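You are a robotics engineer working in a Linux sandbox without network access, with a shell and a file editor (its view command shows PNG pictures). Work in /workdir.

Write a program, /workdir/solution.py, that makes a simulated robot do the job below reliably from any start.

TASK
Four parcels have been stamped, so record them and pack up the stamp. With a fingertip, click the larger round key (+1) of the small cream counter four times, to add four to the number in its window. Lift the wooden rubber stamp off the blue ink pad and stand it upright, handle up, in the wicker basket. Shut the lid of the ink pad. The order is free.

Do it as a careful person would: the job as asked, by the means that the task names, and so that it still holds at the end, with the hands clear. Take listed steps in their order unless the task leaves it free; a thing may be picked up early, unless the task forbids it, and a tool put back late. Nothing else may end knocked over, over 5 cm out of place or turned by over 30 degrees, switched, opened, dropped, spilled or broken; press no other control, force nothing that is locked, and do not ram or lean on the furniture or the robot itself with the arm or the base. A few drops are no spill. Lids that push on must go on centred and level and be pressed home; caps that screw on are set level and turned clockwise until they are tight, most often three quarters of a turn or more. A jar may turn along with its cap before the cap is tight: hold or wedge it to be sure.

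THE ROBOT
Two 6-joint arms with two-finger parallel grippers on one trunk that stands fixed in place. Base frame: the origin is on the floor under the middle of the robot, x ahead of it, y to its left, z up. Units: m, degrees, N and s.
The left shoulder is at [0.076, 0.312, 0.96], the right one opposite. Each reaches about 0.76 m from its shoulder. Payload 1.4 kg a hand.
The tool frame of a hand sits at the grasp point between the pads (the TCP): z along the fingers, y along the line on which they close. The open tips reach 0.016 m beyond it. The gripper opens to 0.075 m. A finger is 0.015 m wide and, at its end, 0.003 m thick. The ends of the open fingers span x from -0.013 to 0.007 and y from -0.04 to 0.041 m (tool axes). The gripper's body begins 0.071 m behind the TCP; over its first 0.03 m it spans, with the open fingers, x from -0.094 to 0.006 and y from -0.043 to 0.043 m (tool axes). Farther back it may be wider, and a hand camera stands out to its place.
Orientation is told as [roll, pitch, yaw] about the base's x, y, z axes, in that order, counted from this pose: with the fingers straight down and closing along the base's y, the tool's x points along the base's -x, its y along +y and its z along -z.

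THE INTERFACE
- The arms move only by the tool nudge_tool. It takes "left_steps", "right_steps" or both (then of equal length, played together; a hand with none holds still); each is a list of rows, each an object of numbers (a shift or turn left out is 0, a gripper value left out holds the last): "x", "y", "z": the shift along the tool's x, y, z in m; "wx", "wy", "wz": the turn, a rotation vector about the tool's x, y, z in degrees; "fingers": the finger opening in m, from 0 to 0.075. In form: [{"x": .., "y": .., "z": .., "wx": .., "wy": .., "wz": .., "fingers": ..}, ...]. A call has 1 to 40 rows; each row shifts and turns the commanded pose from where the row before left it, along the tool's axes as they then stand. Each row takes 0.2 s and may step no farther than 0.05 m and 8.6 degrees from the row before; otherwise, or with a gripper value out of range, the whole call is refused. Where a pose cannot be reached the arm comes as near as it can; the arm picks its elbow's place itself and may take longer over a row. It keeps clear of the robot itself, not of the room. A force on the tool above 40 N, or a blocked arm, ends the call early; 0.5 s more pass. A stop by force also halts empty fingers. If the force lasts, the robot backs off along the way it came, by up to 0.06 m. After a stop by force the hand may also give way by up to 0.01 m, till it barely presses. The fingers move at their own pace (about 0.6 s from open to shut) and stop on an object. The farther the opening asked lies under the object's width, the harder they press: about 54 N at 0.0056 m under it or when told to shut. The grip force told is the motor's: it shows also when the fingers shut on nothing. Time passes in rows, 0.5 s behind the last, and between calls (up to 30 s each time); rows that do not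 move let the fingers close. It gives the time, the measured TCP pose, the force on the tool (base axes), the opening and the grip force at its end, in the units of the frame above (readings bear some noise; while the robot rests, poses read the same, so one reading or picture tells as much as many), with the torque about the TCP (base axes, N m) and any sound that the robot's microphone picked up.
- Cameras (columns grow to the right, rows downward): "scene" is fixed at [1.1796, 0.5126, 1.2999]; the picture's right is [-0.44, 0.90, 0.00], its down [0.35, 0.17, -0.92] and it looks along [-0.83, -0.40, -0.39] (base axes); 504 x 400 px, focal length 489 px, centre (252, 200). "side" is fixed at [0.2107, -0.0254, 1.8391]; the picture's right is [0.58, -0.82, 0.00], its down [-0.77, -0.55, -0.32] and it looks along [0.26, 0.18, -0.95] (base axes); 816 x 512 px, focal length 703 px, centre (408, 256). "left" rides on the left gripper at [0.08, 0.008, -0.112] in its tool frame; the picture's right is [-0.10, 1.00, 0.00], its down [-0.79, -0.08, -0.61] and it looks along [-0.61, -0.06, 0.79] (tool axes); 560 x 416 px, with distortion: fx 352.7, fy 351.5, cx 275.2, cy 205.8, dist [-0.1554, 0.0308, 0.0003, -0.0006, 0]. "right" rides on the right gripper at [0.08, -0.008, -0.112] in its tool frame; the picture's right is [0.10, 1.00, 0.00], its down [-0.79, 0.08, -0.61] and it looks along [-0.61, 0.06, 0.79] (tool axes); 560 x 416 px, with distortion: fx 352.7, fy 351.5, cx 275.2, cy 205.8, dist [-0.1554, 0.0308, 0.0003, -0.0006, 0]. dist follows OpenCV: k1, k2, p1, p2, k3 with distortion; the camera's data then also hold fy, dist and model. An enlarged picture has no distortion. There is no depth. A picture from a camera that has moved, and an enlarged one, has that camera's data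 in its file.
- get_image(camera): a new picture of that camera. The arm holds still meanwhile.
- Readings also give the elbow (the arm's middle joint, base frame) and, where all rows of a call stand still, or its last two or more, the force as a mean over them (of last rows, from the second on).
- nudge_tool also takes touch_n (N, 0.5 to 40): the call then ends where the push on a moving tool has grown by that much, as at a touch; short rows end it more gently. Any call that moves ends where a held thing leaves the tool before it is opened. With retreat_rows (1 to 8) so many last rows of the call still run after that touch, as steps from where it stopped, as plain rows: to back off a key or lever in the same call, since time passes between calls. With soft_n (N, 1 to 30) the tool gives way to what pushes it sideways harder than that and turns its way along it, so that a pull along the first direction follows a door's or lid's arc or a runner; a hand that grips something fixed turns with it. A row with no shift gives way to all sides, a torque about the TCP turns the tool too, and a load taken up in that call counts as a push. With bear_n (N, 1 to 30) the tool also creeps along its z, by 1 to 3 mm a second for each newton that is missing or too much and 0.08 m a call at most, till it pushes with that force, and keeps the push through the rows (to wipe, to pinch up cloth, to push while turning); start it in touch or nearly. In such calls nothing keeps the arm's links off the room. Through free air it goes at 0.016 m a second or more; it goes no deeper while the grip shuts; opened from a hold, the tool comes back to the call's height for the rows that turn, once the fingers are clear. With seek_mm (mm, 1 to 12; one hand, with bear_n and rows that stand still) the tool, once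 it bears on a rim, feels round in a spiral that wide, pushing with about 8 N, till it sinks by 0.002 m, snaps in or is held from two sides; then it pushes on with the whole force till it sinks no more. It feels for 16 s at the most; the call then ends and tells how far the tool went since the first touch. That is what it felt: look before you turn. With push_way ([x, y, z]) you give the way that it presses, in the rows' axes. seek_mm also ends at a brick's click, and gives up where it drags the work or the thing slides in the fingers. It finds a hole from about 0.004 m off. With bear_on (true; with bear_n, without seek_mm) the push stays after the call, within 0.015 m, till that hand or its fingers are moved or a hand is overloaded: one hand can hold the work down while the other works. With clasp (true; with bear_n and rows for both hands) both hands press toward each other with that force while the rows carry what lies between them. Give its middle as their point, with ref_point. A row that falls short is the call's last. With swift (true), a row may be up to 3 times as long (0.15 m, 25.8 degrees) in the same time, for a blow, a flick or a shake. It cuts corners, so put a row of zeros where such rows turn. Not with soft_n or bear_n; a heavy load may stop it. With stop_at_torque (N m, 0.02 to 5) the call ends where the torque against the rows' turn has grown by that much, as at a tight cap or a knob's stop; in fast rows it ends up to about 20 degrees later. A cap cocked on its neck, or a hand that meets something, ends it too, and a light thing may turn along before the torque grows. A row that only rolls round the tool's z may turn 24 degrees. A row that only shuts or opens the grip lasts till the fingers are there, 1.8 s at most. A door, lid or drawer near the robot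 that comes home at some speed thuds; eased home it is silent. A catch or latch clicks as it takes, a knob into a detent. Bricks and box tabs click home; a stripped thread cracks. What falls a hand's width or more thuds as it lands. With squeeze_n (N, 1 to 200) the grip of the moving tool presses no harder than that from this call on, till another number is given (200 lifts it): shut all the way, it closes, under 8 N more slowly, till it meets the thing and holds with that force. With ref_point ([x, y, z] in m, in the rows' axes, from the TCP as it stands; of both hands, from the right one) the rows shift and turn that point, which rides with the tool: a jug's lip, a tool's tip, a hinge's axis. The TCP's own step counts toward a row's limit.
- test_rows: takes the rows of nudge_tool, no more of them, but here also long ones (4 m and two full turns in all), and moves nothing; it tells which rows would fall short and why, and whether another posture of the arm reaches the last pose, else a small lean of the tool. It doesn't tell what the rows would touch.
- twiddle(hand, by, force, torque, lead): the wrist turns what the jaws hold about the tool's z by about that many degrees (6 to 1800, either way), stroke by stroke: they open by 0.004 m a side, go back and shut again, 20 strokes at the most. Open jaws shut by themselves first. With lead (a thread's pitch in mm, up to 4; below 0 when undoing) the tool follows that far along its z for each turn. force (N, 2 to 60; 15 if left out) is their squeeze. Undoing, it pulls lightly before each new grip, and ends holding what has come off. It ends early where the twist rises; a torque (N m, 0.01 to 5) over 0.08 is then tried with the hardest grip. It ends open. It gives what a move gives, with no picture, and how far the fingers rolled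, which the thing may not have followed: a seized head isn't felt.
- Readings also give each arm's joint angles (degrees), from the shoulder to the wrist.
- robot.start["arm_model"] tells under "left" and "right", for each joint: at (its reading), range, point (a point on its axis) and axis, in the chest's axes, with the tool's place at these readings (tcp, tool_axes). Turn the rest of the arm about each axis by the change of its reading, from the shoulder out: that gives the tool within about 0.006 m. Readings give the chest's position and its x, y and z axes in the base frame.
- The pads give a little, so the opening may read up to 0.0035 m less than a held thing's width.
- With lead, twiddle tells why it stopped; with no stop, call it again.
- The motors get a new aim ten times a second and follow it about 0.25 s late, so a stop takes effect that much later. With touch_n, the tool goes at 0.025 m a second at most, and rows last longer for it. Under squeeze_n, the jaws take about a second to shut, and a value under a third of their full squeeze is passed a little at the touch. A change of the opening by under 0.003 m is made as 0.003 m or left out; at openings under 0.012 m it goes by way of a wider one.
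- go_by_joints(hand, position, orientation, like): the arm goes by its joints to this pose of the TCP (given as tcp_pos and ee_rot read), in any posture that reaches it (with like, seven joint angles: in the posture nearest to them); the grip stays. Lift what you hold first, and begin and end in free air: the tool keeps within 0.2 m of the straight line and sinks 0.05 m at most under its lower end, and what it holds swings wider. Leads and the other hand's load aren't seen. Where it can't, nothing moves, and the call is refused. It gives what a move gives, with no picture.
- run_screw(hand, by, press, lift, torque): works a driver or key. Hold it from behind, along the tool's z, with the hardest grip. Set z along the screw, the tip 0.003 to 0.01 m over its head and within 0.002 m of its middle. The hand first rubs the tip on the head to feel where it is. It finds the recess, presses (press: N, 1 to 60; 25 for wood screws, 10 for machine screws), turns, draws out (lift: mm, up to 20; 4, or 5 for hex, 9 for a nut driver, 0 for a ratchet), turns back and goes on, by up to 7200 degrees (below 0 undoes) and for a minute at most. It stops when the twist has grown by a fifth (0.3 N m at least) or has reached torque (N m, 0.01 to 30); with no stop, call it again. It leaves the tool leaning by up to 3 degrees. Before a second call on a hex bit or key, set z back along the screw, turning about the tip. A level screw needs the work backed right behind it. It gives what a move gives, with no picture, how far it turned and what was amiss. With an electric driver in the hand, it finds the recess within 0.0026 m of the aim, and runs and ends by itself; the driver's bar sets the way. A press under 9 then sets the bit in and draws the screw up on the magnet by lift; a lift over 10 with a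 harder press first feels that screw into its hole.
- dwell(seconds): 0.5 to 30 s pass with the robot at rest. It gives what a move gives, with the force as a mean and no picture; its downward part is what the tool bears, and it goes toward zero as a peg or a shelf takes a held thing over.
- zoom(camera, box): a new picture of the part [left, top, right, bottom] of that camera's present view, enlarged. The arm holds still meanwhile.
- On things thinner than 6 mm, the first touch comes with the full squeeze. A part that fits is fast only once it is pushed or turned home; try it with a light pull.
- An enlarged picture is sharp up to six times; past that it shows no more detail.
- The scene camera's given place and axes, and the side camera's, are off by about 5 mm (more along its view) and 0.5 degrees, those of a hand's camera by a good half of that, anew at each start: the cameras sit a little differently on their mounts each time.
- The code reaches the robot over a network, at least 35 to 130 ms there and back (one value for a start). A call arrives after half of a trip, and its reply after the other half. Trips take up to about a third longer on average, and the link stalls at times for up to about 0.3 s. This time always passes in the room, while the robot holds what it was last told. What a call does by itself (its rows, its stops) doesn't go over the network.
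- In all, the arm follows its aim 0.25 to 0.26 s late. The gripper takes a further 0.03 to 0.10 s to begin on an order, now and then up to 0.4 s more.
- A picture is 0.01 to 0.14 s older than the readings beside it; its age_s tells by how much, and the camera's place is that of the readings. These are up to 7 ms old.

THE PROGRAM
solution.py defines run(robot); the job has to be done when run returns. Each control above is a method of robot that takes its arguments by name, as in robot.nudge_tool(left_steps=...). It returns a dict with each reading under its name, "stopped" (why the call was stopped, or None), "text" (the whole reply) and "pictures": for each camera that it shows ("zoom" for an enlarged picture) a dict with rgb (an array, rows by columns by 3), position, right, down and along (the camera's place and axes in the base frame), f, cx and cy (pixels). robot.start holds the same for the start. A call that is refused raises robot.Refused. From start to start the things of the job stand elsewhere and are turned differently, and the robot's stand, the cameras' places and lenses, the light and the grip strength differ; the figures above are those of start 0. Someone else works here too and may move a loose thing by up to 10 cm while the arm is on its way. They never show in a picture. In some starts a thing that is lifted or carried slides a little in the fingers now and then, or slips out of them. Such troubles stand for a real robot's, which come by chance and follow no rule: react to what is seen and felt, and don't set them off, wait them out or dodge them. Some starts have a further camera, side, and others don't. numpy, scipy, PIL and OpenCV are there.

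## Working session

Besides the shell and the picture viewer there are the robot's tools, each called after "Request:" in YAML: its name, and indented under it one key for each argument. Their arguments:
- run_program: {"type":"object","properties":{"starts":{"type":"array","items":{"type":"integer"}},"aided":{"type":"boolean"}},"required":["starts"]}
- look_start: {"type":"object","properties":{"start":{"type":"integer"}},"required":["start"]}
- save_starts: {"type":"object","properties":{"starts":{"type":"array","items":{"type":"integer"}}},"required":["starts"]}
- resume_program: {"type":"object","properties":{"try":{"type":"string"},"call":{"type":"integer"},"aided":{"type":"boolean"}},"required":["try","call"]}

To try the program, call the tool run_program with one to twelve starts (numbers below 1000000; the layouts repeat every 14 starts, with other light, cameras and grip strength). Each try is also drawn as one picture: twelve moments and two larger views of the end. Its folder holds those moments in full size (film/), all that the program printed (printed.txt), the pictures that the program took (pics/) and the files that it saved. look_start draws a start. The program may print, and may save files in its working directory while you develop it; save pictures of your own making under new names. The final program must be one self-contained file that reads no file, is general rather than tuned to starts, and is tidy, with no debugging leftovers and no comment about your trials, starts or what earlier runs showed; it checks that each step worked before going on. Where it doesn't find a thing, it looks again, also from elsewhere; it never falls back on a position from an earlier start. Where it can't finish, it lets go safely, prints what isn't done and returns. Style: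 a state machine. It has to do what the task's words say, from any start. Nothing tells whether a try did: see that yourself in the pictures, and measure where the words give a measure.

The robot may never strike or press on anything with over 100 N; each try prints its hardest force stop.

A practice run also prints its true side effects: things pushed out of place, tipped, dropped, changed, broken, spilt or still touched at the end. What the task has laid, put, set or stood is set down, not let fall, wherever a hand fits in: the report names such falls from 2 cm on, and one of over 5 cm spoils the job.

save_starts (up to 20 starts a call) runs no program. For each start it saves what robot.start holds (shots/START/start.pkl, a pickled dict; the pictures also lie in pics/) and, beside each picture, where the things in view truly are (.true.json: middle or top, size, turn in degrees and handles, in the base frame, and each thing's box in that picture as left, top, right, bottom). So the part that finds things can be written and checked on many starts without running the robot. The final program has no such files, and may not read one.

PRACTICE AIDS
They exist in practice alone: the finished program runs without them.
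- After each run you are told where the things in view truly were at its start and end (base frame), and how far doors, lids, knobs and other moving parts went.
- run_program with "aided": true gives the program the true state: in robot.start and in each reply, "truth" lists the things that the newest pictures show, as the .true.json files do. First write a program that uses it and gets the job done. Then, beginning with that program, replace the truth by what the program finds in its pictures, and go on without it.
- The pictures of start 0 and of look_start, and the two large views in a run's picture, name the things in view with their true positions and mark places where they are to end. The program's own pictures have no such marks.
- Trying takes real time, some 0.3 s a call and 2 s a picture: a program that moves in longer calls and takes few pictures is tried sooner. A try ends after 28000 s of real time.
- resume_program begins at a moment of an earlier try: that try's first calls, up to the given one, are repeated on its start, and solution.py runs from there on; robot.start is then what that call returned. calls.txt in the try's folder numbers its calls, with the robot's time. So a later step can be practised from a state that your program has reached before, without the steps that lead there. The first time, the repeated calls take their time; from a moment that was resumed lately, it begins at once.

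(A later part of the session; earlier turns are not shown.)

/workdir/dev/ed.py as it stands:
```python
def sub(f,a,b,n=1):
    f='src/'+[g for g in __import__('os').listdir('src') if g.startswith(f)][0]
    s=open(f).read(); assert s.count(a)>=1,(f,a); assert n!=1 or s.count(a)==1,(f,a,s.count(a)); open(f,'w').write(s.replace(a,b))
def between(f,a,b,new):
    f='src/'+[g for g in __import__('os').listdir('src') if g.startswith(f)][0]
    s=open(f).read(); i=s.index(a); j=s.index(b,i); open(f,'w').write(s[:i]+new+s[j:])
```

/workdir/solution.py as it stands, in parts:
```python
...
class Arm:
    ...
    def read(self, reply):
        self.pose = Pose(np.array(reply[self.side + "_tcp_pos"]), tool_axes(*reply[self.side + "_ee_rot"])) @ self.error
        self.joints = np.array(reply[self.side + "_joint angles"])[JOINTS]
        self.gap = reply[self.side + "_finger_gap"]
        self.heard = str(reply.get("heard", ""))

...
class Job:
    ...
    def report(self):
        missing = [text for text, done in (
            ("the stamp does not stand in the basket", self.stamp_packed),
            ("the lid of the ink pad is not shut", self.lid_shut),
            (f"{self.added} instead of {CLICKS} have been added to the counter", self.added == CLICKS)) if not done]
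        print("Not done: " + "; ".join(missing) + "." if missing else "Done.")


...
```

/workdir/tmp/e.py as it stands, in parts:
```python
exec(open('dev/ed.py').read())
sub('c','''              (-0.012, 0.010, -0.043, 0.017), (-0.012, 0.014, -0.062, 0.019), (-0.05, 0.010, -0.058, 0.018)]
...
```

View /workdir/runs/045_start5603/film.png

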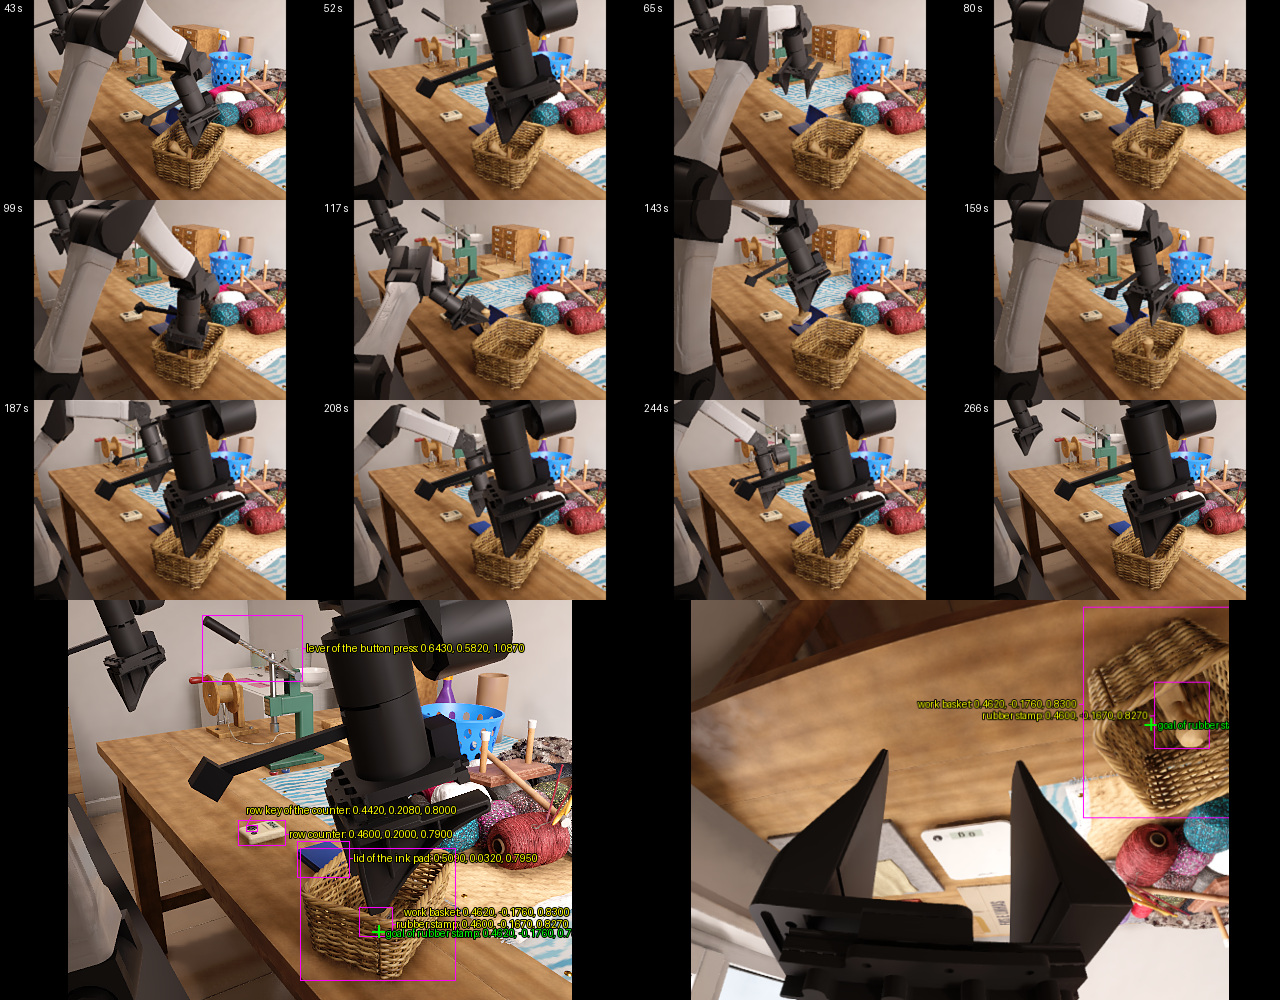

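```bash
cd /workdir && cp -r src tmp/src045 && cat src/*.py dev/trailer.py dev/resume2_mode.py > solution.py && tail -12 dev/resume2_mode.py | cut -c1-200
```

```text
def run(robot):
    s = robot.start; N('keys', list(s), list(s.get('pictures', {})))
    s.setdefault('arm_model', _AM); s.setdefault('pictures', {})
    for c in ('scene', 'left', 'right'):
        if c not in s['pictures']: s['pictures'][c] = robot.get_image(camera=c)['pictures'][c]
    _run1(robot)
_sv = Job.survey
def _survey(s):
    s.arm = s.arms[1]; s.slipped = True
    s.arm.follow([s.raised(s.arm.aim)]); p = s.arm.pose
    r = _sv(s); s.room.stamp = Pose.flat(p.p[0], p.p[1], -40, TABLE + .008); return r
Job.survey = _survey
```

Request:
resume_program:
  try: "039_start540851"
  call: 32
  aided: true

```text
start 540851: the program ran to its end; ended at 362 s after 192 calls; force stops 0; side effects: none; picture: runs/046_start540851/film.png
truly, at the start (base frame, m): row key of the counter middle [0.442, 0.208, 0.8], slid to -0.0 (shut 0.0, open 0.002); rubber stamp middle [0.509, 0.03, 0.831], turned -90.0 degrees; work basket top [0.462, -0.176, 0.788], turned -152.0 degrees; lid of the ink pad middle [0.56, 0.03, 0.822], turned to 105.1 degrees (shut 0.0, open 180.0); work basket middle [0.462, -0.176, 0.83], turned -152.0 degrees; ink pad middle [0.509, 0.03, 0.786], turned -90.0 degrees; zero key of the counter middle [0.436, 0.184, 0.8], slid to -0.0 (shut 0.0, open 0.002); lever of the button press middle [0.643, 0.582, 1.087], turned to -0.0 degrees (shut 0.0, open 62.0); row counter middle [0.46, 0.2, 0.79], turned -90.0 degrees
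truly, at the end (base frame, m): row key of the counter middle [0.441, 0.208, 0.8], slid to -0.0 (shut 0.0, open 0.002); rubber stamp middle [0.426, -0.151, 0.827], turned -143.0 degrees; work basket top [0.462, -0.176, 0.788], turned -152.0 degrees; lid of the ink pad middle [0.508, 0.031, 0.795], turned to -0.0 degrees (shut 0.0, open 180.0); work basket middle [0.462, -0.176, 0.83], turned -152.0 degrees; zero key of the counter middle [0.435, 0.184, 0.8], slid to -0.0 (shut 0.0, open 0.002); row counter middle [0.459, 0.2, 0.79], turned -90.0 degrees; lever of the button press middle [0.643, 0.582, 1.087], turned to -0.0 degrees (shut 0.0, open 62.0)
truly, parts that move: row key of the counter slides from 0 (shut) to 2 (open) mm: -0 at the start, -0 to 1.1 on the way, -0 at the end; lid of the ink pad turns from 0 (shut) to 180 (open) degrees: 105.1 at the start, -0 to 105.1 on the way, -0 at the end; zero key of the counter slides from 0 (shut) to 2 (open) mm: -0 at the start, -0 to -0 on the way, -0 at the end; lever of the button press turns from 0 (shut) to 62 (open) degrees: -0 at the start, -0 to -0 on the way, -0 at the end; kitchen scale tare button slides from 0 (shut) to 2 (open) mm: -0 at the start, -0 to -0 on the way, -0 at the end
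GRIP_STAMP: the stamp is not where it was
GRIP_STAMP: the right hand did not get there: stopped in row 6 (right hand): the held thing left the tool; the commanded pose is now the measured one
GRIP_STAMP: there is no way for the hand from the stamp to the basket
GRIP_STAMP: there is no way for the hand from the stamp to the basket
GRIP_STAMP: there is no way for the hand from the stamp to the basket
GRIP_STAMP: there is no way for the hand from the stamp to the basket
GRIP_STAMP: there is no way for the hand from the stamp to the basket
GRIP_STAMP: there is no way for the hand from the stamp to the basket
Done.
```

```bash
cd /workdir && cut -c1-200 runs/046_start540851/notes.txt | head -130
```

```text
keys ['stopped', 'text', 't', 'left_tcp_pos', 'left_ee_rot', 'left_contact_force', 'left_mean force', 'left_wrist_torque', 'left_finger_gap', 'left_gripper_force', 'left_joint angles', 'left_elbow', '
SURVEY call 1 t 49.4 cpu 0.6
  glance ('counter', [462.0, 198.0], 0) ('pad', [510.0, 30.0], 0) ('basket', [463.0, -169.0], 30)
FIND_PAD call 3 t 54.0 cpu 1.4
  5 r pad sup 1.00 [500.6  40.8 780. ] yaw 7  lid 103.9 err [0.3 0.  1.1] [-0.2 -0.   0. ] 
  7 r pad sup 0.99 [509.1  37.5 780. ] yaw 7  lid 103.7 err [0.9 0.  2.9] [-0.5 -0.4  0.2] 
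FIND_BASKET call 7 t 59.8 cpu 2.1
  9 r basket sup 0.97 [ 465.5 -157.3  780. ] yaw 36   err [0.9 0.  2.9] [-0.5 -0.4  0.2] 
  11 r basket sup 0.97 [ 466.6 -155.5  780. ] yaw 36   err [0.9 0.  2.9] [-0.5 -0.4  0.2] 
FIND_STAMP call 11 t 64.3 cpu 2.8
  13 r pad sup 0.98 [510.4  36.7 780. ] yaw 7  lid 103.6 err [1.2 0.  3.5] [-0.2 -0.8  0.1] 
  13 stamp NOT SEEN [0.44, 0.26, 0.26, 0.33, 0.44, 0.36]
CHECK_STAMP call 13 t 67.8 cpu 7.0
  15 r stamp sup 0.89 [ 457.3 -167.   799.2] yaw 142 tilt 48  err [-0.8 -0.2 -4.9] [-1.5 -1.2  0.4] grip-knob [ -24.1  -49.6 -113.8]
  17 r stamp sup 0.90 [ 462.1 -162.4  798.5] yaw 143 tilt 48  err [-0.9 -0.3 -5.2] [-1.6 -1.4  0.4] grip-knob [  -3.   -14.4 -108.8]
  17 r basket sup 0.91 [ 465.9 -160.6  780. ] yaw 36   err [-0.9 -0.3 -5.2] [-1.6 -1.4  0.4] 
GRIP_STAMP call 17 t 82.6 cpu 14.3
  19 r stamp sup 0.81 [ 467.9 -175.3  796.2] yaw 141 tilt 43  err [-0.8 -0.1 -6.1] [-2.  -2.7  0.1] grip-knob [ 11.5   3.3 -61.4]
   TRUE rubber stamp [0.435, -0.155, 0.823] -138.0 51 
  21 r stamp sup 0.63 [ 469.3 -173.4  793.8] yaw 138 tilt 34  err [-0.8 -0.  -6.2] [-1.8 -5.1 -0.5] grip-knob [ 0.8 -2.9 -8.3]
  23 r stamp sup 0.67 [ 467.9 -169.   798.4] yaw 136 tilt 37  err [-0.7  0.2 -7. ] [-1.4 -4.6 -0.4] grip-knob [-6.9 -2.3 -8.9]
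  25 stamp NOT SEEN [0.66, 0.64]
  TROUBLE the stamp is not where it was []
FIND_BASKET call 28 t 96.0 cpu 15.8
  30 r basket sup 0.91 [ 468.9 -150.8  780. ] yaw 35   err [-0.7  0.2 -7. ] [-1.4 -4.6 -0.4] 
FIND_STAMP call 30 t 99.8 cpu 16.0
  32 r pad sup 0.99 [502.9  34.  780. ] yaw 8  lid 103.9 err [ 2.2  0.2 -0.2] [-0.7  0.5 -0.6] 
  32 stamp NOT SEEN [0.34, 0.38, 0.37, 0.38, 0.4, 0.5]
CHECK_STAMP call 32 t 102.8 cpu 19.8
  34 r stamp sup 0.89 [ 458.4 -170.3  800.2] yaw 138 tilt 49  err [ 0.5 -0.  -6.8] [-1.5 -0.3 -0.4] grip-knob [ -22.   -21.5 -115.5]
  34 r basket sup 0.94 [ 462.6 -165.1  780. ] yaw 37   err [ 0.5 -0.  -6.8] [-1.5 -0.3 -0.4] 
GRIP_STAMP call 34 t 109.7 cpu 26.3
  36 r stamp sup 0.86 [ 461.2 -172.   798.9] yaw 136 tilt 50  err [ 0.6  0.1 -7.4] [-1.2 -0.4 -0.4] grip-knob [  0.1   1.6 -65.8]
  38 r stamp sup 1.09 [ 457.7 -168.6  799. ] yaw 136 tilt 49  err [ 0.6  0.1 -7.5] [-1.2 -0.6 -0.5] grip-knob [-5.8 -1.2 -9.8]
  41 r stamp sup 1.09 [ 457.  -168.   799.3] yaw 136 tilt 49  err [ 0.6  0.1 -7.5] [-1.2 -0.7 -0.5] grip-knob [ -1.9   0.6 -10. ]
   TRUE rubber stamp [0.426, -0.151, 0.827] -143.0 0 
   STOP 43 stopped in row 6 (right hand): the held thing left the tool; the commanded pose is now the measured one
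  TROUBLE the right hand did not get there: stopped in row 6 (right hand): the held thing left the tool; the commanded pose is now the measured one []
FIND_BASKET call 45 t 130.3 cpu 27.3
  47 r basket sup 0.94 [ 453.  -154.5  780. ] yaw 37   err [ 0.6  0.1 -7.5] [-1.2 -0.7 -0.5] 
FIND_STAMP call 47 t 134.3 cpu 27.5
  49 r pad sup 0.99 [495.2  32.6 780. ] yaw 8  lid 104.6 err [ 2.7  0.2 -2.3] [-1.8  2.2 -0.3] 
  49 stamp NOT SEEN [0.42, 0.73, 0.39, 0.0, 0.0, 0.69]
CHECK_STAMP call 49 t 137.5 cpu 30.7
  51 r stamp sup 0.76 [ 421.1 -151.2  788. ] yaw 138 tilt 0  err [ 2.4  0.2 -3.4] [-1.3  0.1 -0.4] grip-knob [-26.6 -29.5 -97.2]
  53 r stamp sup 0.83 [ 425.8 -145.8  788. ] yaw 137 tilt 0  err [ 2.5  0.2 -2.8] [-0.7 -0.8 -0.6] grip-knob [   2.4   -8.3 -103.5]
  53 r basket sup 1.00 [ 462.5 -162.5  780. ] yaw 37   err [ 2.5  0.2 -2.8] [-0.7 -0.8 -0.6] 
GRIP_STAMP call 53 t 149.0 cpu 35.3
  TROUBLE there is no way for the hand from the stamp to the basket []
FIND_BASKET call 55 t 152.5 cpu 35.7
  57 r basket sup 0.89 [ 456.4 -157.1  780. ] yaw 36   err [ 2.5  0.2 -2.8] [-0.7 -0.8 -0.6] 
FIND_STAMP call 57 t 153.9 cpu 35.9
  59 r pad sup 1.00 [500.4  35.2 780. ] yaw 8  lid 104.0 err [3.7 0.3 0.3] [-1.   0.6 -0.5] 
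  59 stamp NOT SEEN [0.4, 0.16, 0.63, 0.24, 0.32, 0.65]
CHECK_STAMP call 59 t 156.9 cpu 39.2
  61 r stamp sup 0.85 [ 425.1 -148.2  788. ] yaw 135 tilt 0  err [ 3.1  0.2 -2.1] [-1.  -0.1 -0.4] grip-knob [  -3.9    3.  -103.4]
  61 r basket sup 0.98 [ 464.7 -163.7  780. ] yaw 37   err [ 3.1  0.2 -2.1] [-1.  -0.1 -0.4] 
GRIP_STAMP call 61 t 163.2 cpu 39.7
  TROUBLE there is no way for the hand from the stamp to the basket []
FIND_BASKET call 63 t 166.8 cpu 40.0
  65 r basket sup 0.93 [ 453.6 -157.7  780. ] yaw 36   err [ 3.1  0.2 -2.1] [-1.  -0.1 -0.4] 
FIND_STAMP call 65 t 168.2 cpu 40.2
  67 r pad sup 0.98 [500.8  34.1 780. ] yaw 8  lid 103.8 err [4.  0.2 0.1] [-1.2  0.6 -0.4] 
  67 stamp NOT SEEN [0.28, 0.39, 0.48, 0.55, 0.63, 0.78]
CHECK_STAMP call 67 t 171.5 cpu 44.0
  69 r stamp sup 0.88 [ 429.  -147.4  788. ] yaw 135 tilt 0  err [ 2.9  0.2 -4.2] [-0.6 -1.  -0.5] grip-knob [  -1.8   -0.1 -108. ]
  69 r basket sup 0.99 [ 463.2 -163.4  780. ] yaw 36   err [ 2.9  0.2 -4.2] [-0.6 -1.  -0.5] 
GRIP_STAMP call 69 t 178.5 cpu 44.4
  TROUBLE there is no way for the hand from the stamp to the basket []
FIND_BASKET call 71 t 182.0 cpu 44.8
  73 r basket sup 0.91 [ 455.5 -157.3  780. ] yaw 36   err [ 2.9  0.2 -4.2] [-0.6 -1.  -0.5] 
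FIND_STAMP call 73 t 183.4 cpu 45.0
  75 r pad sup 0.99 [499.5  34.2 780. ] yaw 8  lid 104.0 err [ 4.4  0.3 -0.3] [-1.2  1.  -0.3] 
  75 stamp NOT SEEN [0.64, 0.15, 0.52, 0.0, 0.54, 0.59]
CHECK_STAMP call 75 t 186.6 cpu 48.5
  77 r stamp sup 0.86 [ 425.6 -148.7  788. ] yaw 134 tilt 0  err [ 3.7  0.2 -3.2] [-0.8 -0.4 -0.4] grip-knob [  -6.3    0.6 -104.6]
  77 r basket sup 0.99 [ 464.  -164.7  780. ] yaw 37   err [ 3.7  0.2 -3.2] [-0.8 -0.4 -0.4] 
GRIP_STAMP call 77 t 193.3 cpu 48.9
  TROUBLE there is no way for the hand from the stamp to the basket []
FIND_BASKET call 79 t 196.8 cpu 49.3
  81 r basket sup 0.92 [ 456.  -157.5  780. ] yaw 36   err [ 3.7  0.2 -3.2] [-0.8 -0.4 -0.4] 
FIND_STAMP call 81 t 198.3 cpu 49.5
  83 r pad sup 0.99 [499.5  34.6 780. ] yaw 7  lid 103.9 err [ 4.7  0.3 -0.5] [-1.3  0.6 -0.3] 
  83 stamp NOT SEEN [0.6, 0.43, 0.36, 0.44, 0.0, 0.6]
CHECK_STAMP call 83 t 201.6 cpu 52.9
  85 r stamp sup 0.85 [ 421.8 -148.8  788. ] yaw 134 tilt 0  err [ 4.3  0.3 -2. ] [-1.2  0.3 -0.3] grip-knob [  -3.     0.7 -103.2]
  85 r basket sup 0.95 [ 462.9 -164.7  780. ] yaw 37   err [ 4.3  0.3 -2. ] [-1.2  0.3 -0.3] 
GRIP_STAMP call 85 t 208.2 cpu 53.4
  TROUBLE there is no way for the hand from the stamp to the basket []
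FIND_BASKET call 87 t 211.8 cpu 53.8
  89 r basket sup 0.95 [ 453.3 -156.9  780. ] yaw 36   err [ 4.3  0.3 -2. ] [-1.2  0.3 -0.3] 
FIND_STAMP call 89 t 213.0 cpu 54.0
  91 r pad sup 0.99 [501.   33.1 780. ] yaw 8  lid 103.6 err [5.1 0.3 0.1] [-0.9  0.4 -0.4] 
  91 stamp NOT SEEN [0.47, 0.31, 0.0, 0.73, 0.73, 0.46]
CHECK_STAMP call 91 t 216.2 cpu 57.8
  93 r stamp sup 0.91 [ 429.  -146.7  788. ] yaw 134 tilt 0  err [ 4.   0.2 -4.4] [-0.6 -1.3 -0.4] grip-knob [   1.8    1.3 -109.1]
  93 r basket sup 0.99 [ 461.8 -163.4  780. ] yaw 36   err [ 4.   0.2 -4.4] [-0.6 -1.3 -0.4] 
GRIP_STAMP call 93 t 223.2 cpu 58.2
  TROUBLE there is no way for the hand from the stamp to the basket []
FIND_BASKET call 95 t 226.8 cpu 58.6
  97 r basket sup 0.93 [ 455.4 -157.7  780. ] yaw 36   err [ 4.   0.2 -4.4] [-0.6 -1.3 -0.4] 
FIND_STAMP call 97 t 228.1 cpu 58.8
  99 r pad sup 0.99 [499.   32.9 780. ] yaw 8  lid 103.9 err [ 5.6  0.3 -0.4] [-1.   0.7 -0.3] 
  99 stamp NOT SEEN [0.0, 0.59, 0.0, 0.66, 0.58, 0.46]
CHECK_STAMP call 99 t 231.4 cpu 62.5
  101 r stamp sup 0.85 [ 423.4 -149.1  788. ] yaw 134 tilt 0  err [ 4.9  0.2 -2.9] [-1.  -0.2 -0.3] grip-knob [  -7.9    0.8 -103.4]
  101 r basket sup 1.00 [ 462.1 -164.8  780. ] yaw 37   err [ 4.9  0.2 -2.9] [-1.  -0.2 -0.3] 
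GIVE_UP_STAMP call 101 t 238.3 cpu 63.0
CHECK_INK call 101 t 238.3 cpu 63.0
  104 l pad sup 0.94 [509.1  31.5 780. ] yaw 5  lid 106.4 err [0.4 0.  1.4] [-0.7 -0.1  0.2] 
CHECK_LID call 104 t 246.5 cpu 63.3
  106 l pad sup 0.98 [510.6  30.  780. ] yaw 6  lid 106.6 err [0.4 0.  1.6] [-0.6 -0.6  0.2] 
SHUT_LID call 106 t 247.7 cpu 63.6
   plan left [ 30. -27.  20.]
  109 l pad sup 0.93 [513.2  23.  780. ] yaw 5  lid 105.8 err [0.9 0.  2.5] [-1.6 -0.4  0.7] 
   TRUE lid of the ink pad [0.526, 0.031, 0.821] None None 52.2
CHECK_LID call 121 t 270.5 cpu 65.2
  123 l pad sup 0.93 [516.9  29.5 780. ] yaw 5  lid 51.4 err [1.  0.1 2.7] [-2.3 -2.3  1. ] 
SHUT_LID call 123 t 272.6 cpu 66.4
   plan left [ 20.  -25.4  35. ]
  126 l pad sup 0.89 [517.8  27.7 780. ] yaw 5  lid 51.3 err [0.7 0.  1.9] [-2.  -2.2  0.8] 
   TRUE lid of the ink pad [0.508, 0.031, 0.794] None None -0.0
   heard 133 thud
CHECK_LID call 137 t 295.4 cpu 67.2
  139 l pad sup 0.96 [526.3  37.8 780. ] yaw 4  lid -0.2 err [0.8 0.1 2.3] [-4.7 -2.6  1.7] 
FIND_COUNTER call 139 t 297.4 cpu 67.4
  141 l counter sup 0.59 [470.  223.7 780. ] yaw 3   err [1.1 0.2 3.6] [-4.1 -1.2  1.5] tip-key [-113.2   -2.3  179. ]
  143 l counter sup 0.83 [464.5 208.8 780. ] yaw 4   err [1.1 0.1 3.3] [-2.9 -1.   1.2] tip-key [-9.   9.5 89.5]
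READ_COUNTER call 145 t 309.8 cpu 68.1
  146 l counter sup 0.92 [462.5 204.7 780. ] yaw 4   err [0.7 0.1 1.8] [-2.2 -0.7  1. ] tip-key [-1.8  2.4 86.4]
```

View /workdir/runs/046_start540851/film.png

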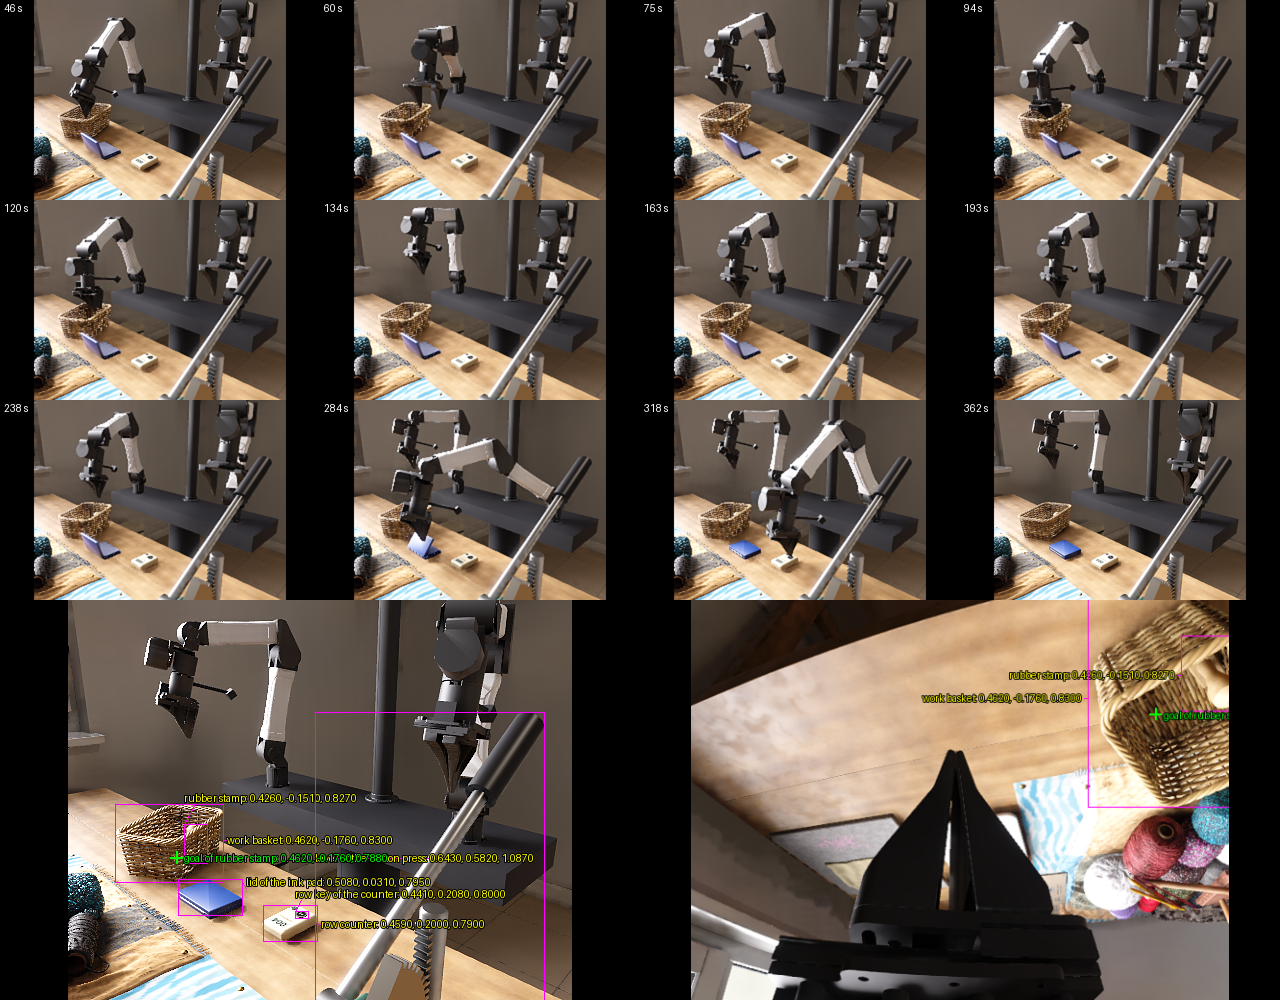

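```bash
cd /workdir && export OMP_NUM_THREADS=1 OPENBLAS_NUM_THREADS=1 && python3 - <<'E'
exec(open('dev/ed.py').read())
sub('h','''            ("the stamp does not stand in the basket", self.stamp_packed),
''','''            ("the stamp does not stand in the basket", self.stamp_packed),
            ("the stamp has slipped out and has not been set down anew", not self.slipped),
''')
E
cat src/*.py > solution.py; python3 dev/lint.py; python3 -c "import ast;ast.parse(open('solution.py').read())"; grep -nE "open\(|pickle|truth|/workdir|start [0-9]|trial" solution.py; rm -rf tmp/src047; cp -r src tmp/src047; md5sum solution.py
```

```text
unused def run
unused arg own_spread guess
unused arg adjusted own
unused arg shape lid
unused arg own_spread guess
unused arg shape lid
unused arg shape lid
1695 lines
54b818695251e09251a620de4abc239f  solution.py
```

Request:
run_program:
  starts: [412342,423403,332348,333497,558870,603545,392958]

```text
start 412342: the program ran to its end; ended at 192 s after 134 calls; force stops 0; side effects: none; picture: runs/047_start412342/film.png
truly, at the start (base frame, m): row key of the counter middle [0.542, 0.208, 0.8], slid to -0.0 (shut 0.0, open 0.002); rubber stamp middle [0.582, 0.03, 0.831], turned -90.0 degrees; work basket top [0.576, -0.178, 0.788], turned 96.0 degrees; lid of the ink pad middle [0.633, 0.03, 0.822], turned to 105.1 degrees (shut 0.0, open 180.0); work basket middle [0.576, -0.178, 0.83], turned 96.0 degrees; ink pad middle [0.582, 0.03, 0.786], turned -90.0 degrees
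truly, at the end (base frame, m): row key of the counter middle [0.542, 0.208, 0.8], slid to -0.0 (shut 0.0, open 0.002); rubber stamp middle [0.577, -0.182, 0.827], turned -100.0 degrees; work basket top [0.576, -0.178, 0.788], turned 96.0 degrees; lid of the ink pad middle [0.583, 0.029, 0.795], turned to -0.0 degrees (shut 0.0, open 180.0); zero key of the counter middle [0.536, 0.184, 0.8], slid to -0.0 (shut 0.0, open 0.002); row counter middle [0.56, 0.2, 0.79], turned -90.0 degrees; work basket middle [0.576, -0.178, 0.83], turned 96.0 degrees
truly, parts that move: row key of the counter slides from 0 (shut) to 2 (open) mm: -0 at the start, -0 to 1.2 on the way, -0 at the end; lid of the ink pad turns from 0 (shut) to 180 (open) degrees: 105.1 at the start, -0 to 105.1 on the way, -0 at the end; zero key of the counter slides from 0 (shut) to 2 (open) mm: -0 at the start, -0 to -0 on the way, -0 at the end; kitchen scale tare button slides from 0 (shut) to 2 (open) mm: -0 at the start, -0 to -0 on the way, -0 at the end
Done.

start 423403: the program ran to its end; ended at 145 s after 103 calls; force stops 0; side effects: none; picture: runs/047_start423403/film.png
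truly, at the start (base frame, m): row key of the counter middle [0.442, 0.158, 0.8], slid to -0.0 (shut 0.0, open 0.002); rubber stamp middle [0.43, -0.116, 0.831], turned -90.0 degrees; work basket top [0.405, -0.359, 0.788], turned 74.0 degrees; lid of the ink pad middle [0.481, -0.116, 0.822], turned to 105.1 degrees (shut 0.0, open 180.0); ink pad middle [0.43, -0.116, 0.786], turned -90.0 degrees; work basket middle [0.405, -0.359, 0.83], turned 74.0 degrees; zero key of the counter middle [0.436, 0.134, 0.8], slid to -0.0 (shut 0.0, open 0.002); row counter middle [0.46, 0.15, 0.79], turned -90.0 degrees; lever of the button press middle [0.643, 0.532, 1.087], turned to -0.0 degrees (shut 0.0, open 62.0)
truly, at the end (base frame, m): row key of the counter middle [0.442, 0.158, 0.8], slid to -0.0 (shut 0.0, open 0.002); rubber stamp middle [0.404, -0.364, 0.827], turned -126.0 degrees; work basket top [0.405, -0.359, 0.788], turned 74.0 degrees; lid of the ink pad middle [0.43, -0.116, 0.795], turned to -0.0 degrees (shut 0.0, open 180.0); work basket middle [0.405, -0.359, 0.83], turned 74.0 degrees; zero key of the counter middle [0.436, 0.134, 0.8], slid to -0.0 (shut 0.0, open 0.002); row counter middle [0.46, 0.15, 0.79], turned -90.0 degrees; ink pad middle [0.43, -0.116, 0.786], turned -90.0 degrees; lever of the button press middle [0.643, 0.532, 1.087], turned to -0.0 degrees (shut 0.0, open 62.0)
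truly, parts that move: row key of the counter slides from 0 (shut) to 2 (open) mm: -0 at the start, -0 to 1 on the way, -0 at the end; lid of the ink pad turns from 0 (shut) to 180 (open) degrees: 105.1 at the start, -0 to 105.1 on the way, -0 at the end; zero key of the counter slides from 0 (shut) to 2 (open) mm: -0 at the start, -0 to -0 on the way, -0 at the end; lever of the button press turns from 0 (shut) to 62 (open) degrees: -0 at the start, -0 to -0 on the way, -0 at the end; kitchen scale tare button slides from 0 (shut) to 2 (open) mm: -0 at the start, -0 to -0 on the way, -0 at the end
Done.

start 332348: the program ran to its end; ended at 141 s after 98 calls; force stops 0; side effects: none; picture: runs/047_start332348/film.png
truly, at the start (base frame, m): row key of the counter middle [0.442, 0.258, 0.8], slid to -0.0 (shut 0.0, open 0.002); rubber stamp middle [0.43, -0.104, 0.831], turned -90.0 degrees; work basket top [0.442, -0.358, 0.788], turned -143.0 degrees; lid of the ink pad middle [0.481, -0.104, 0.822], turned to 105.1 degrees (shut 0.0, open 180.0); ink pad middle [0.43, -0.104, 0.786], turned -90.0 degrees; work basket middle [0.442, -0.358, 0.83], turned -143.0 degrees; zero key of the counter middle [0.436, 0.234, 0.8], slid to -0.0 (shut 0.0, open 0.002); row counter middle [0.46, 0.25, 0.79], turned -90.0 degrees
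truly, at the end (base frame, m): row key of the counter middle [0.442, 0.258, 0.8], slid to -0.0 (shut 0.0, open 0.002); rubber stamp middle [0.438, -0.356, 0.827], turned -156.0 degrees; work basket top [0.442, -0.358, 0.788], turned -143.0 degrees; lid of the ink pad middle [0.429, -0.104, 0.795], turned to -0.0 degrees (shut 0.0, open 180.0); work basket middle [0.442, -0.358, 0.83], turned -143.0 degrees; zero key of the counter middle [0.436, 0.234, 0.8], slid to -0.0 (shut 0.0, open 0.002); row counter middle [0.46, 0.25, 0.79], turned -90.0 degrees; ink pad middle [0.429, -0.104, 0.786], turned -90.0 degrees; lever of the button press middle [0.643, 0.632, 1.087], turned to -0.0 degrees (shut 0.0, open 62.0)
truly, parts that move: row key of the counter slides from 0 (shut) to 2 (open) mm: -0 at the start, -0 to 1 on the way, -0 at the end; lid of the ink pad turns from 0 (shut) to 180 (open) degrees: 105.1 at the start, -0 to 105.1 on the way, -0 at the end; zero key of the counter slides from 0 (shut) to 2 (open) mm: -0 at the start, -0 to -0 on the way, -0 at the end; lever of the button press turns from 0 (shut) to 62 (open) degrees: -0 at the start, -0 to -0 on the way, -0 at the end; kitchen scale tare button slides from 0 (shut) to 2 (open) mm: -0 at the start, -0 to -0 on the way, -0 at the end
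Done.

start 333497: the program ran to its end; ended at 165 s after 114 calls; force stops 0; side effects: none; picture: runs/047_start333497/film.png
truly, at the start (base frame, m): row key of the counter middle [0.442, 0.208, 0.8], slid to -0.0 (shut 0.0, open 0.002); rubber stamp middle [0.509, 0.03, 0.831], turned -90.0 degrees; work basket top [0.462, -0.176, 0.788], turned -152.0 degrees; lid of the ink pad middle [0.56, 0.03, 0.822], turned to 105.1 degrees (shut 0.0, open 180.0); work basket middle [0.462, -0.176, 0.83], turned -152.0 degrees; ink pad middle [0.509, 0.03, 0.786], turned -90.0 degrees; zero key of the counter middle [0.436, 0.184, 0.8], slid to -0.0 (shut 0.0, open 0.002); row counter middle [0.46, 0.2, 0.79], turned -90.0 degrees
truly, at the end (base frame, m): row key of the counter middle [0.441, 0.208, 0.8], slid to -0.0 (shut 0.0, open 0.002); rubber stamp middle [0.464, -0.167, 0.827], turned -137.0 degrees; work basket top [0.462, -0.176, 0.788], turned -152.0 degrees; lid of the ink pad middle [0.509, 0.03, 0.795], turned to -0.0 degrees (shut 0.0, open 180.0); zero key of the counter middle [0.435, 0.184, 0.8], slid to -0.0 (shut 0.0, open 0.002); work basket middle [0.462, -0.176, 0.83], turned -152.0 degrees; row counter middle [0.459, 0.2, 0.79], turned -90.0 degrees
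truly, parts that move: row key of the counter slides from 0 (shut) to 2 (open) mm: -0 at the start, -0 to 1.2 on the way, -0 at the end; lid of the ink pad turns from 0 (shut) to 180 (open) degrees: 105.1 at the start, -0 to 105.1 on the way, -0 at the end; zero key of the counter slides from 0 (shut) to 2 (open) mm: -0 at the start, -0 to -0 on the way, -0 at the end; lever of the button press turns from 0 (shut) to 62 (open) degrees: -0 at the start, -0 to -0 on the way, -0 at the end
Done.

start 558870: the program ran to its end; ended at 159 s after 111 calls; force stops 0; side effects: none; picture: runs/047_start558870/film.png
truly, at the start (base frame, m): row key of the counter middle [0.492, 0.258, 0.8], slid to -0.0 (shut 0.0, open 0.002); rubber stamp middle [0.48, 0.029, 0.831], turned -90.0 degrees; work basket top [0.556, -0.191, 0.788], turned 2.0 degrees; lid of the ink pad middle [0.531, 0.029, 0.822], turned to 105.1 degrees (shut 0.0, open 180.0); ink pad middle [0.48, 0.029, 0.786], turned -90.0 degrees; work basket middle [0.556, -0.191, 0.83], turned 2.0 degrees; zero key of the counter middle [0.486, 0.234, 0.8], slid to -0.0 (shut 0.0, open 0.002); row counter middle [0.51, 0.25, 0.79], turned -90.0 degrees
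truly, at the end (base frame, m): row key of the counter middle [0.491, 0.258, 0.8], slid to -0.0 (shut 0.0, open 0.002); rubber stamp middle [0.558, -0.186, 0.827], turned -76.0 degrees; work basket top [0.556, -0.191, 0.788], turned 2.0 degrees; lid of the ink pad middle [0.479, 0.029, 0.795], turned to -0.0 degrees (shut 0.0, open 180.0); zero key of the counter middle [0.485, 0.234, 0.8], slid to -0.0 (shut 0.0, open 0.002); row counter middle [0.509, 0.25, 0.79], turned -90.0 degrees; work basket middle [0.556, -0.191, 0.83], turned 2.0 degrees
truly, parts that move: row key of the counter slides from 0 (shut) to 2 (open) mm: -0 at the start, -0 to 1.1 on the way, -0 at the end; lid of the ink pad turns from 0 (shut) to 180 (open) degrees: 105.1 at the start, -0 to 105.1 on the way, -0 at the end; zero key of the counter slides from 0 (shut) to 2 (open) mm: -0 at the start, -0 to -0 on the way, -0 at the end; kitchen scale tare button slides from 0 (shut) to 2 (open) mm: -0 at the start, -0 to -0 on the way, -0 at the end
Done.

start 603545: the program ran to its end; ended at 141 s after 108 calls; force stops 0; side effects: none; picture: runs/047_start603545/film.png
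truly, at the start (base frame, m): row key of the counter middle [0.492, 0.208, 0.8], slid to -0.0 (shut 0.0, open 0.002); rubber stamp middle [0.449, 0.03, 0.831], turned -90.0 degrees; work basket top [0.431, -0.175, 0.788], turned 90.0 degrees; lid of the ink pad middle [0.5, 0.03, 0.822], turned to 105.1 degrees (shut 0.0, open 180.0); work basket middle [0.431, -0.175, 0.83], turned 90.0 degrees; ink pad middle [0.449, 0.03, 0.786], turned -90.0 degrees; zero key of the counter middle [0.486, 0.184, 0.8], slid to -0.0 (shut 0.0, open 0.002); row counter middle [0.51, 0.2, 0.79], turned -90.0 degrees
truly, at the end (base frame, m): row key of the counter middle [0.492, 0.208, 0.8], slid to -0.0 (shut 0.0, open 0.002); rubber stamp middle [0.43, -0.176, 0.827], turned -118.0 degrees; work basket top [0.431, -0.175, 0.788], turned 90.0 degrees; lid of the ink pad middle [0.448, 0.03, 0.795], turned to -0.0 degrees (shut 0.0, open 180.0); work basket middle [0.431, -0.175, 0.83], turned 90.0 degrees; zero key of the counter middle [0.486, 0.184, 0.8], slid to -0.0 (shut 0.0, open 0.002); row counter middle [0.51, 0.2, 0.79], turned -90.0 degrees
truly, parts that move: row key of the counter slides from 0 (shut) to 2 (open) mm: -0 at the start, -0 to 1 on the way, -0 at the end; lid of the ink pad turns from 0 (shut) to 180 (open) degrees: 105.1 at the start, -0 to 105.1 on the way, -0 at the end; zero key of the counter slides from 0 (shut) to 2 (open) mm: -0 at the start, -0 to -0 on the way, -0 at the end
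Done.

start 392958: the program ran to its end; ended at 150 s after 101 calls; force stops 0; side effects: none; picture: runs/047_start392958/film.png
truly, at the start (base frame, m): row key of the counter middle [0.492, 0.208, 0.8], slid to -0.0 (shut 0.0, open 0.002); rubber stamp middle [0.48, -0.082, 0.831], turned -90.0 degrees; work basket top [0.537, -0.363, 0.788], turned 150.0 degrees; lid of the ink pad middle [0.531, -0.082, 0.822], turned to 105.1 degrees (shut 0.0, open 180.0); zero key of the counter middle [0.486, 0.184, 0.8], slid to -0.0 (shut 0.0, open 0.002); ink pad middle [0.48, -0.082, 0.786], turned -90.0 degrees; row counter middle [0.51, 0.2, 0.79], turned -90.0 degrees; work basket middle [0.537, -0.363, 0.83], turned 150.0 degrees
truly, at the end (base frame, m): row key of the counter middle [0.492, 0.208, 0.8], slid to -0.0 (shut 0.0, open 0.002); rubber stamp middle [0.535, -0.364, 0.827], turned -126.0 degrees; work basket top [0.537, -0.363, 0.788], turned 150.0 degrees; lid of the ink pad middle [0.479, -0.083, 0.795], turned to -0.0 degrees (shut 0.0, open 180.0); work basket middle [0.537, -0.363, 0.83], turned 150.0 degrees; zero key of the counter middle [0.486, 0.184, 0.8], slid to -0.0 (shut 0.0, open 0.002); row counter middle [0.51, 0.2, 0.79], turned -90.0 degrees; ink pad middle [0.479, -0.083, 0.786], turned -91.0 degrees
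truly, parts that move: row key of the counter slides from 0 (shut) to 2 (open) mm: -0 at the start, -0 to 1 on the way, -0 at the end; lid of the ink pad turns from 0 (shut) to 180 (open) degrees: 105.1 at the start, -0 to 105.1 on the way, -0 at the end; zero key of the counter slides from 0 (shut) to 2 (open) mm: -0 at the start, -0 to -0 on the way, -0 at the end; kitchen scale tare button slides from 0 (shut) to 2 (open) mm: -0 at the start, -0 to -0 on the way, -0 at the end
Done.
```

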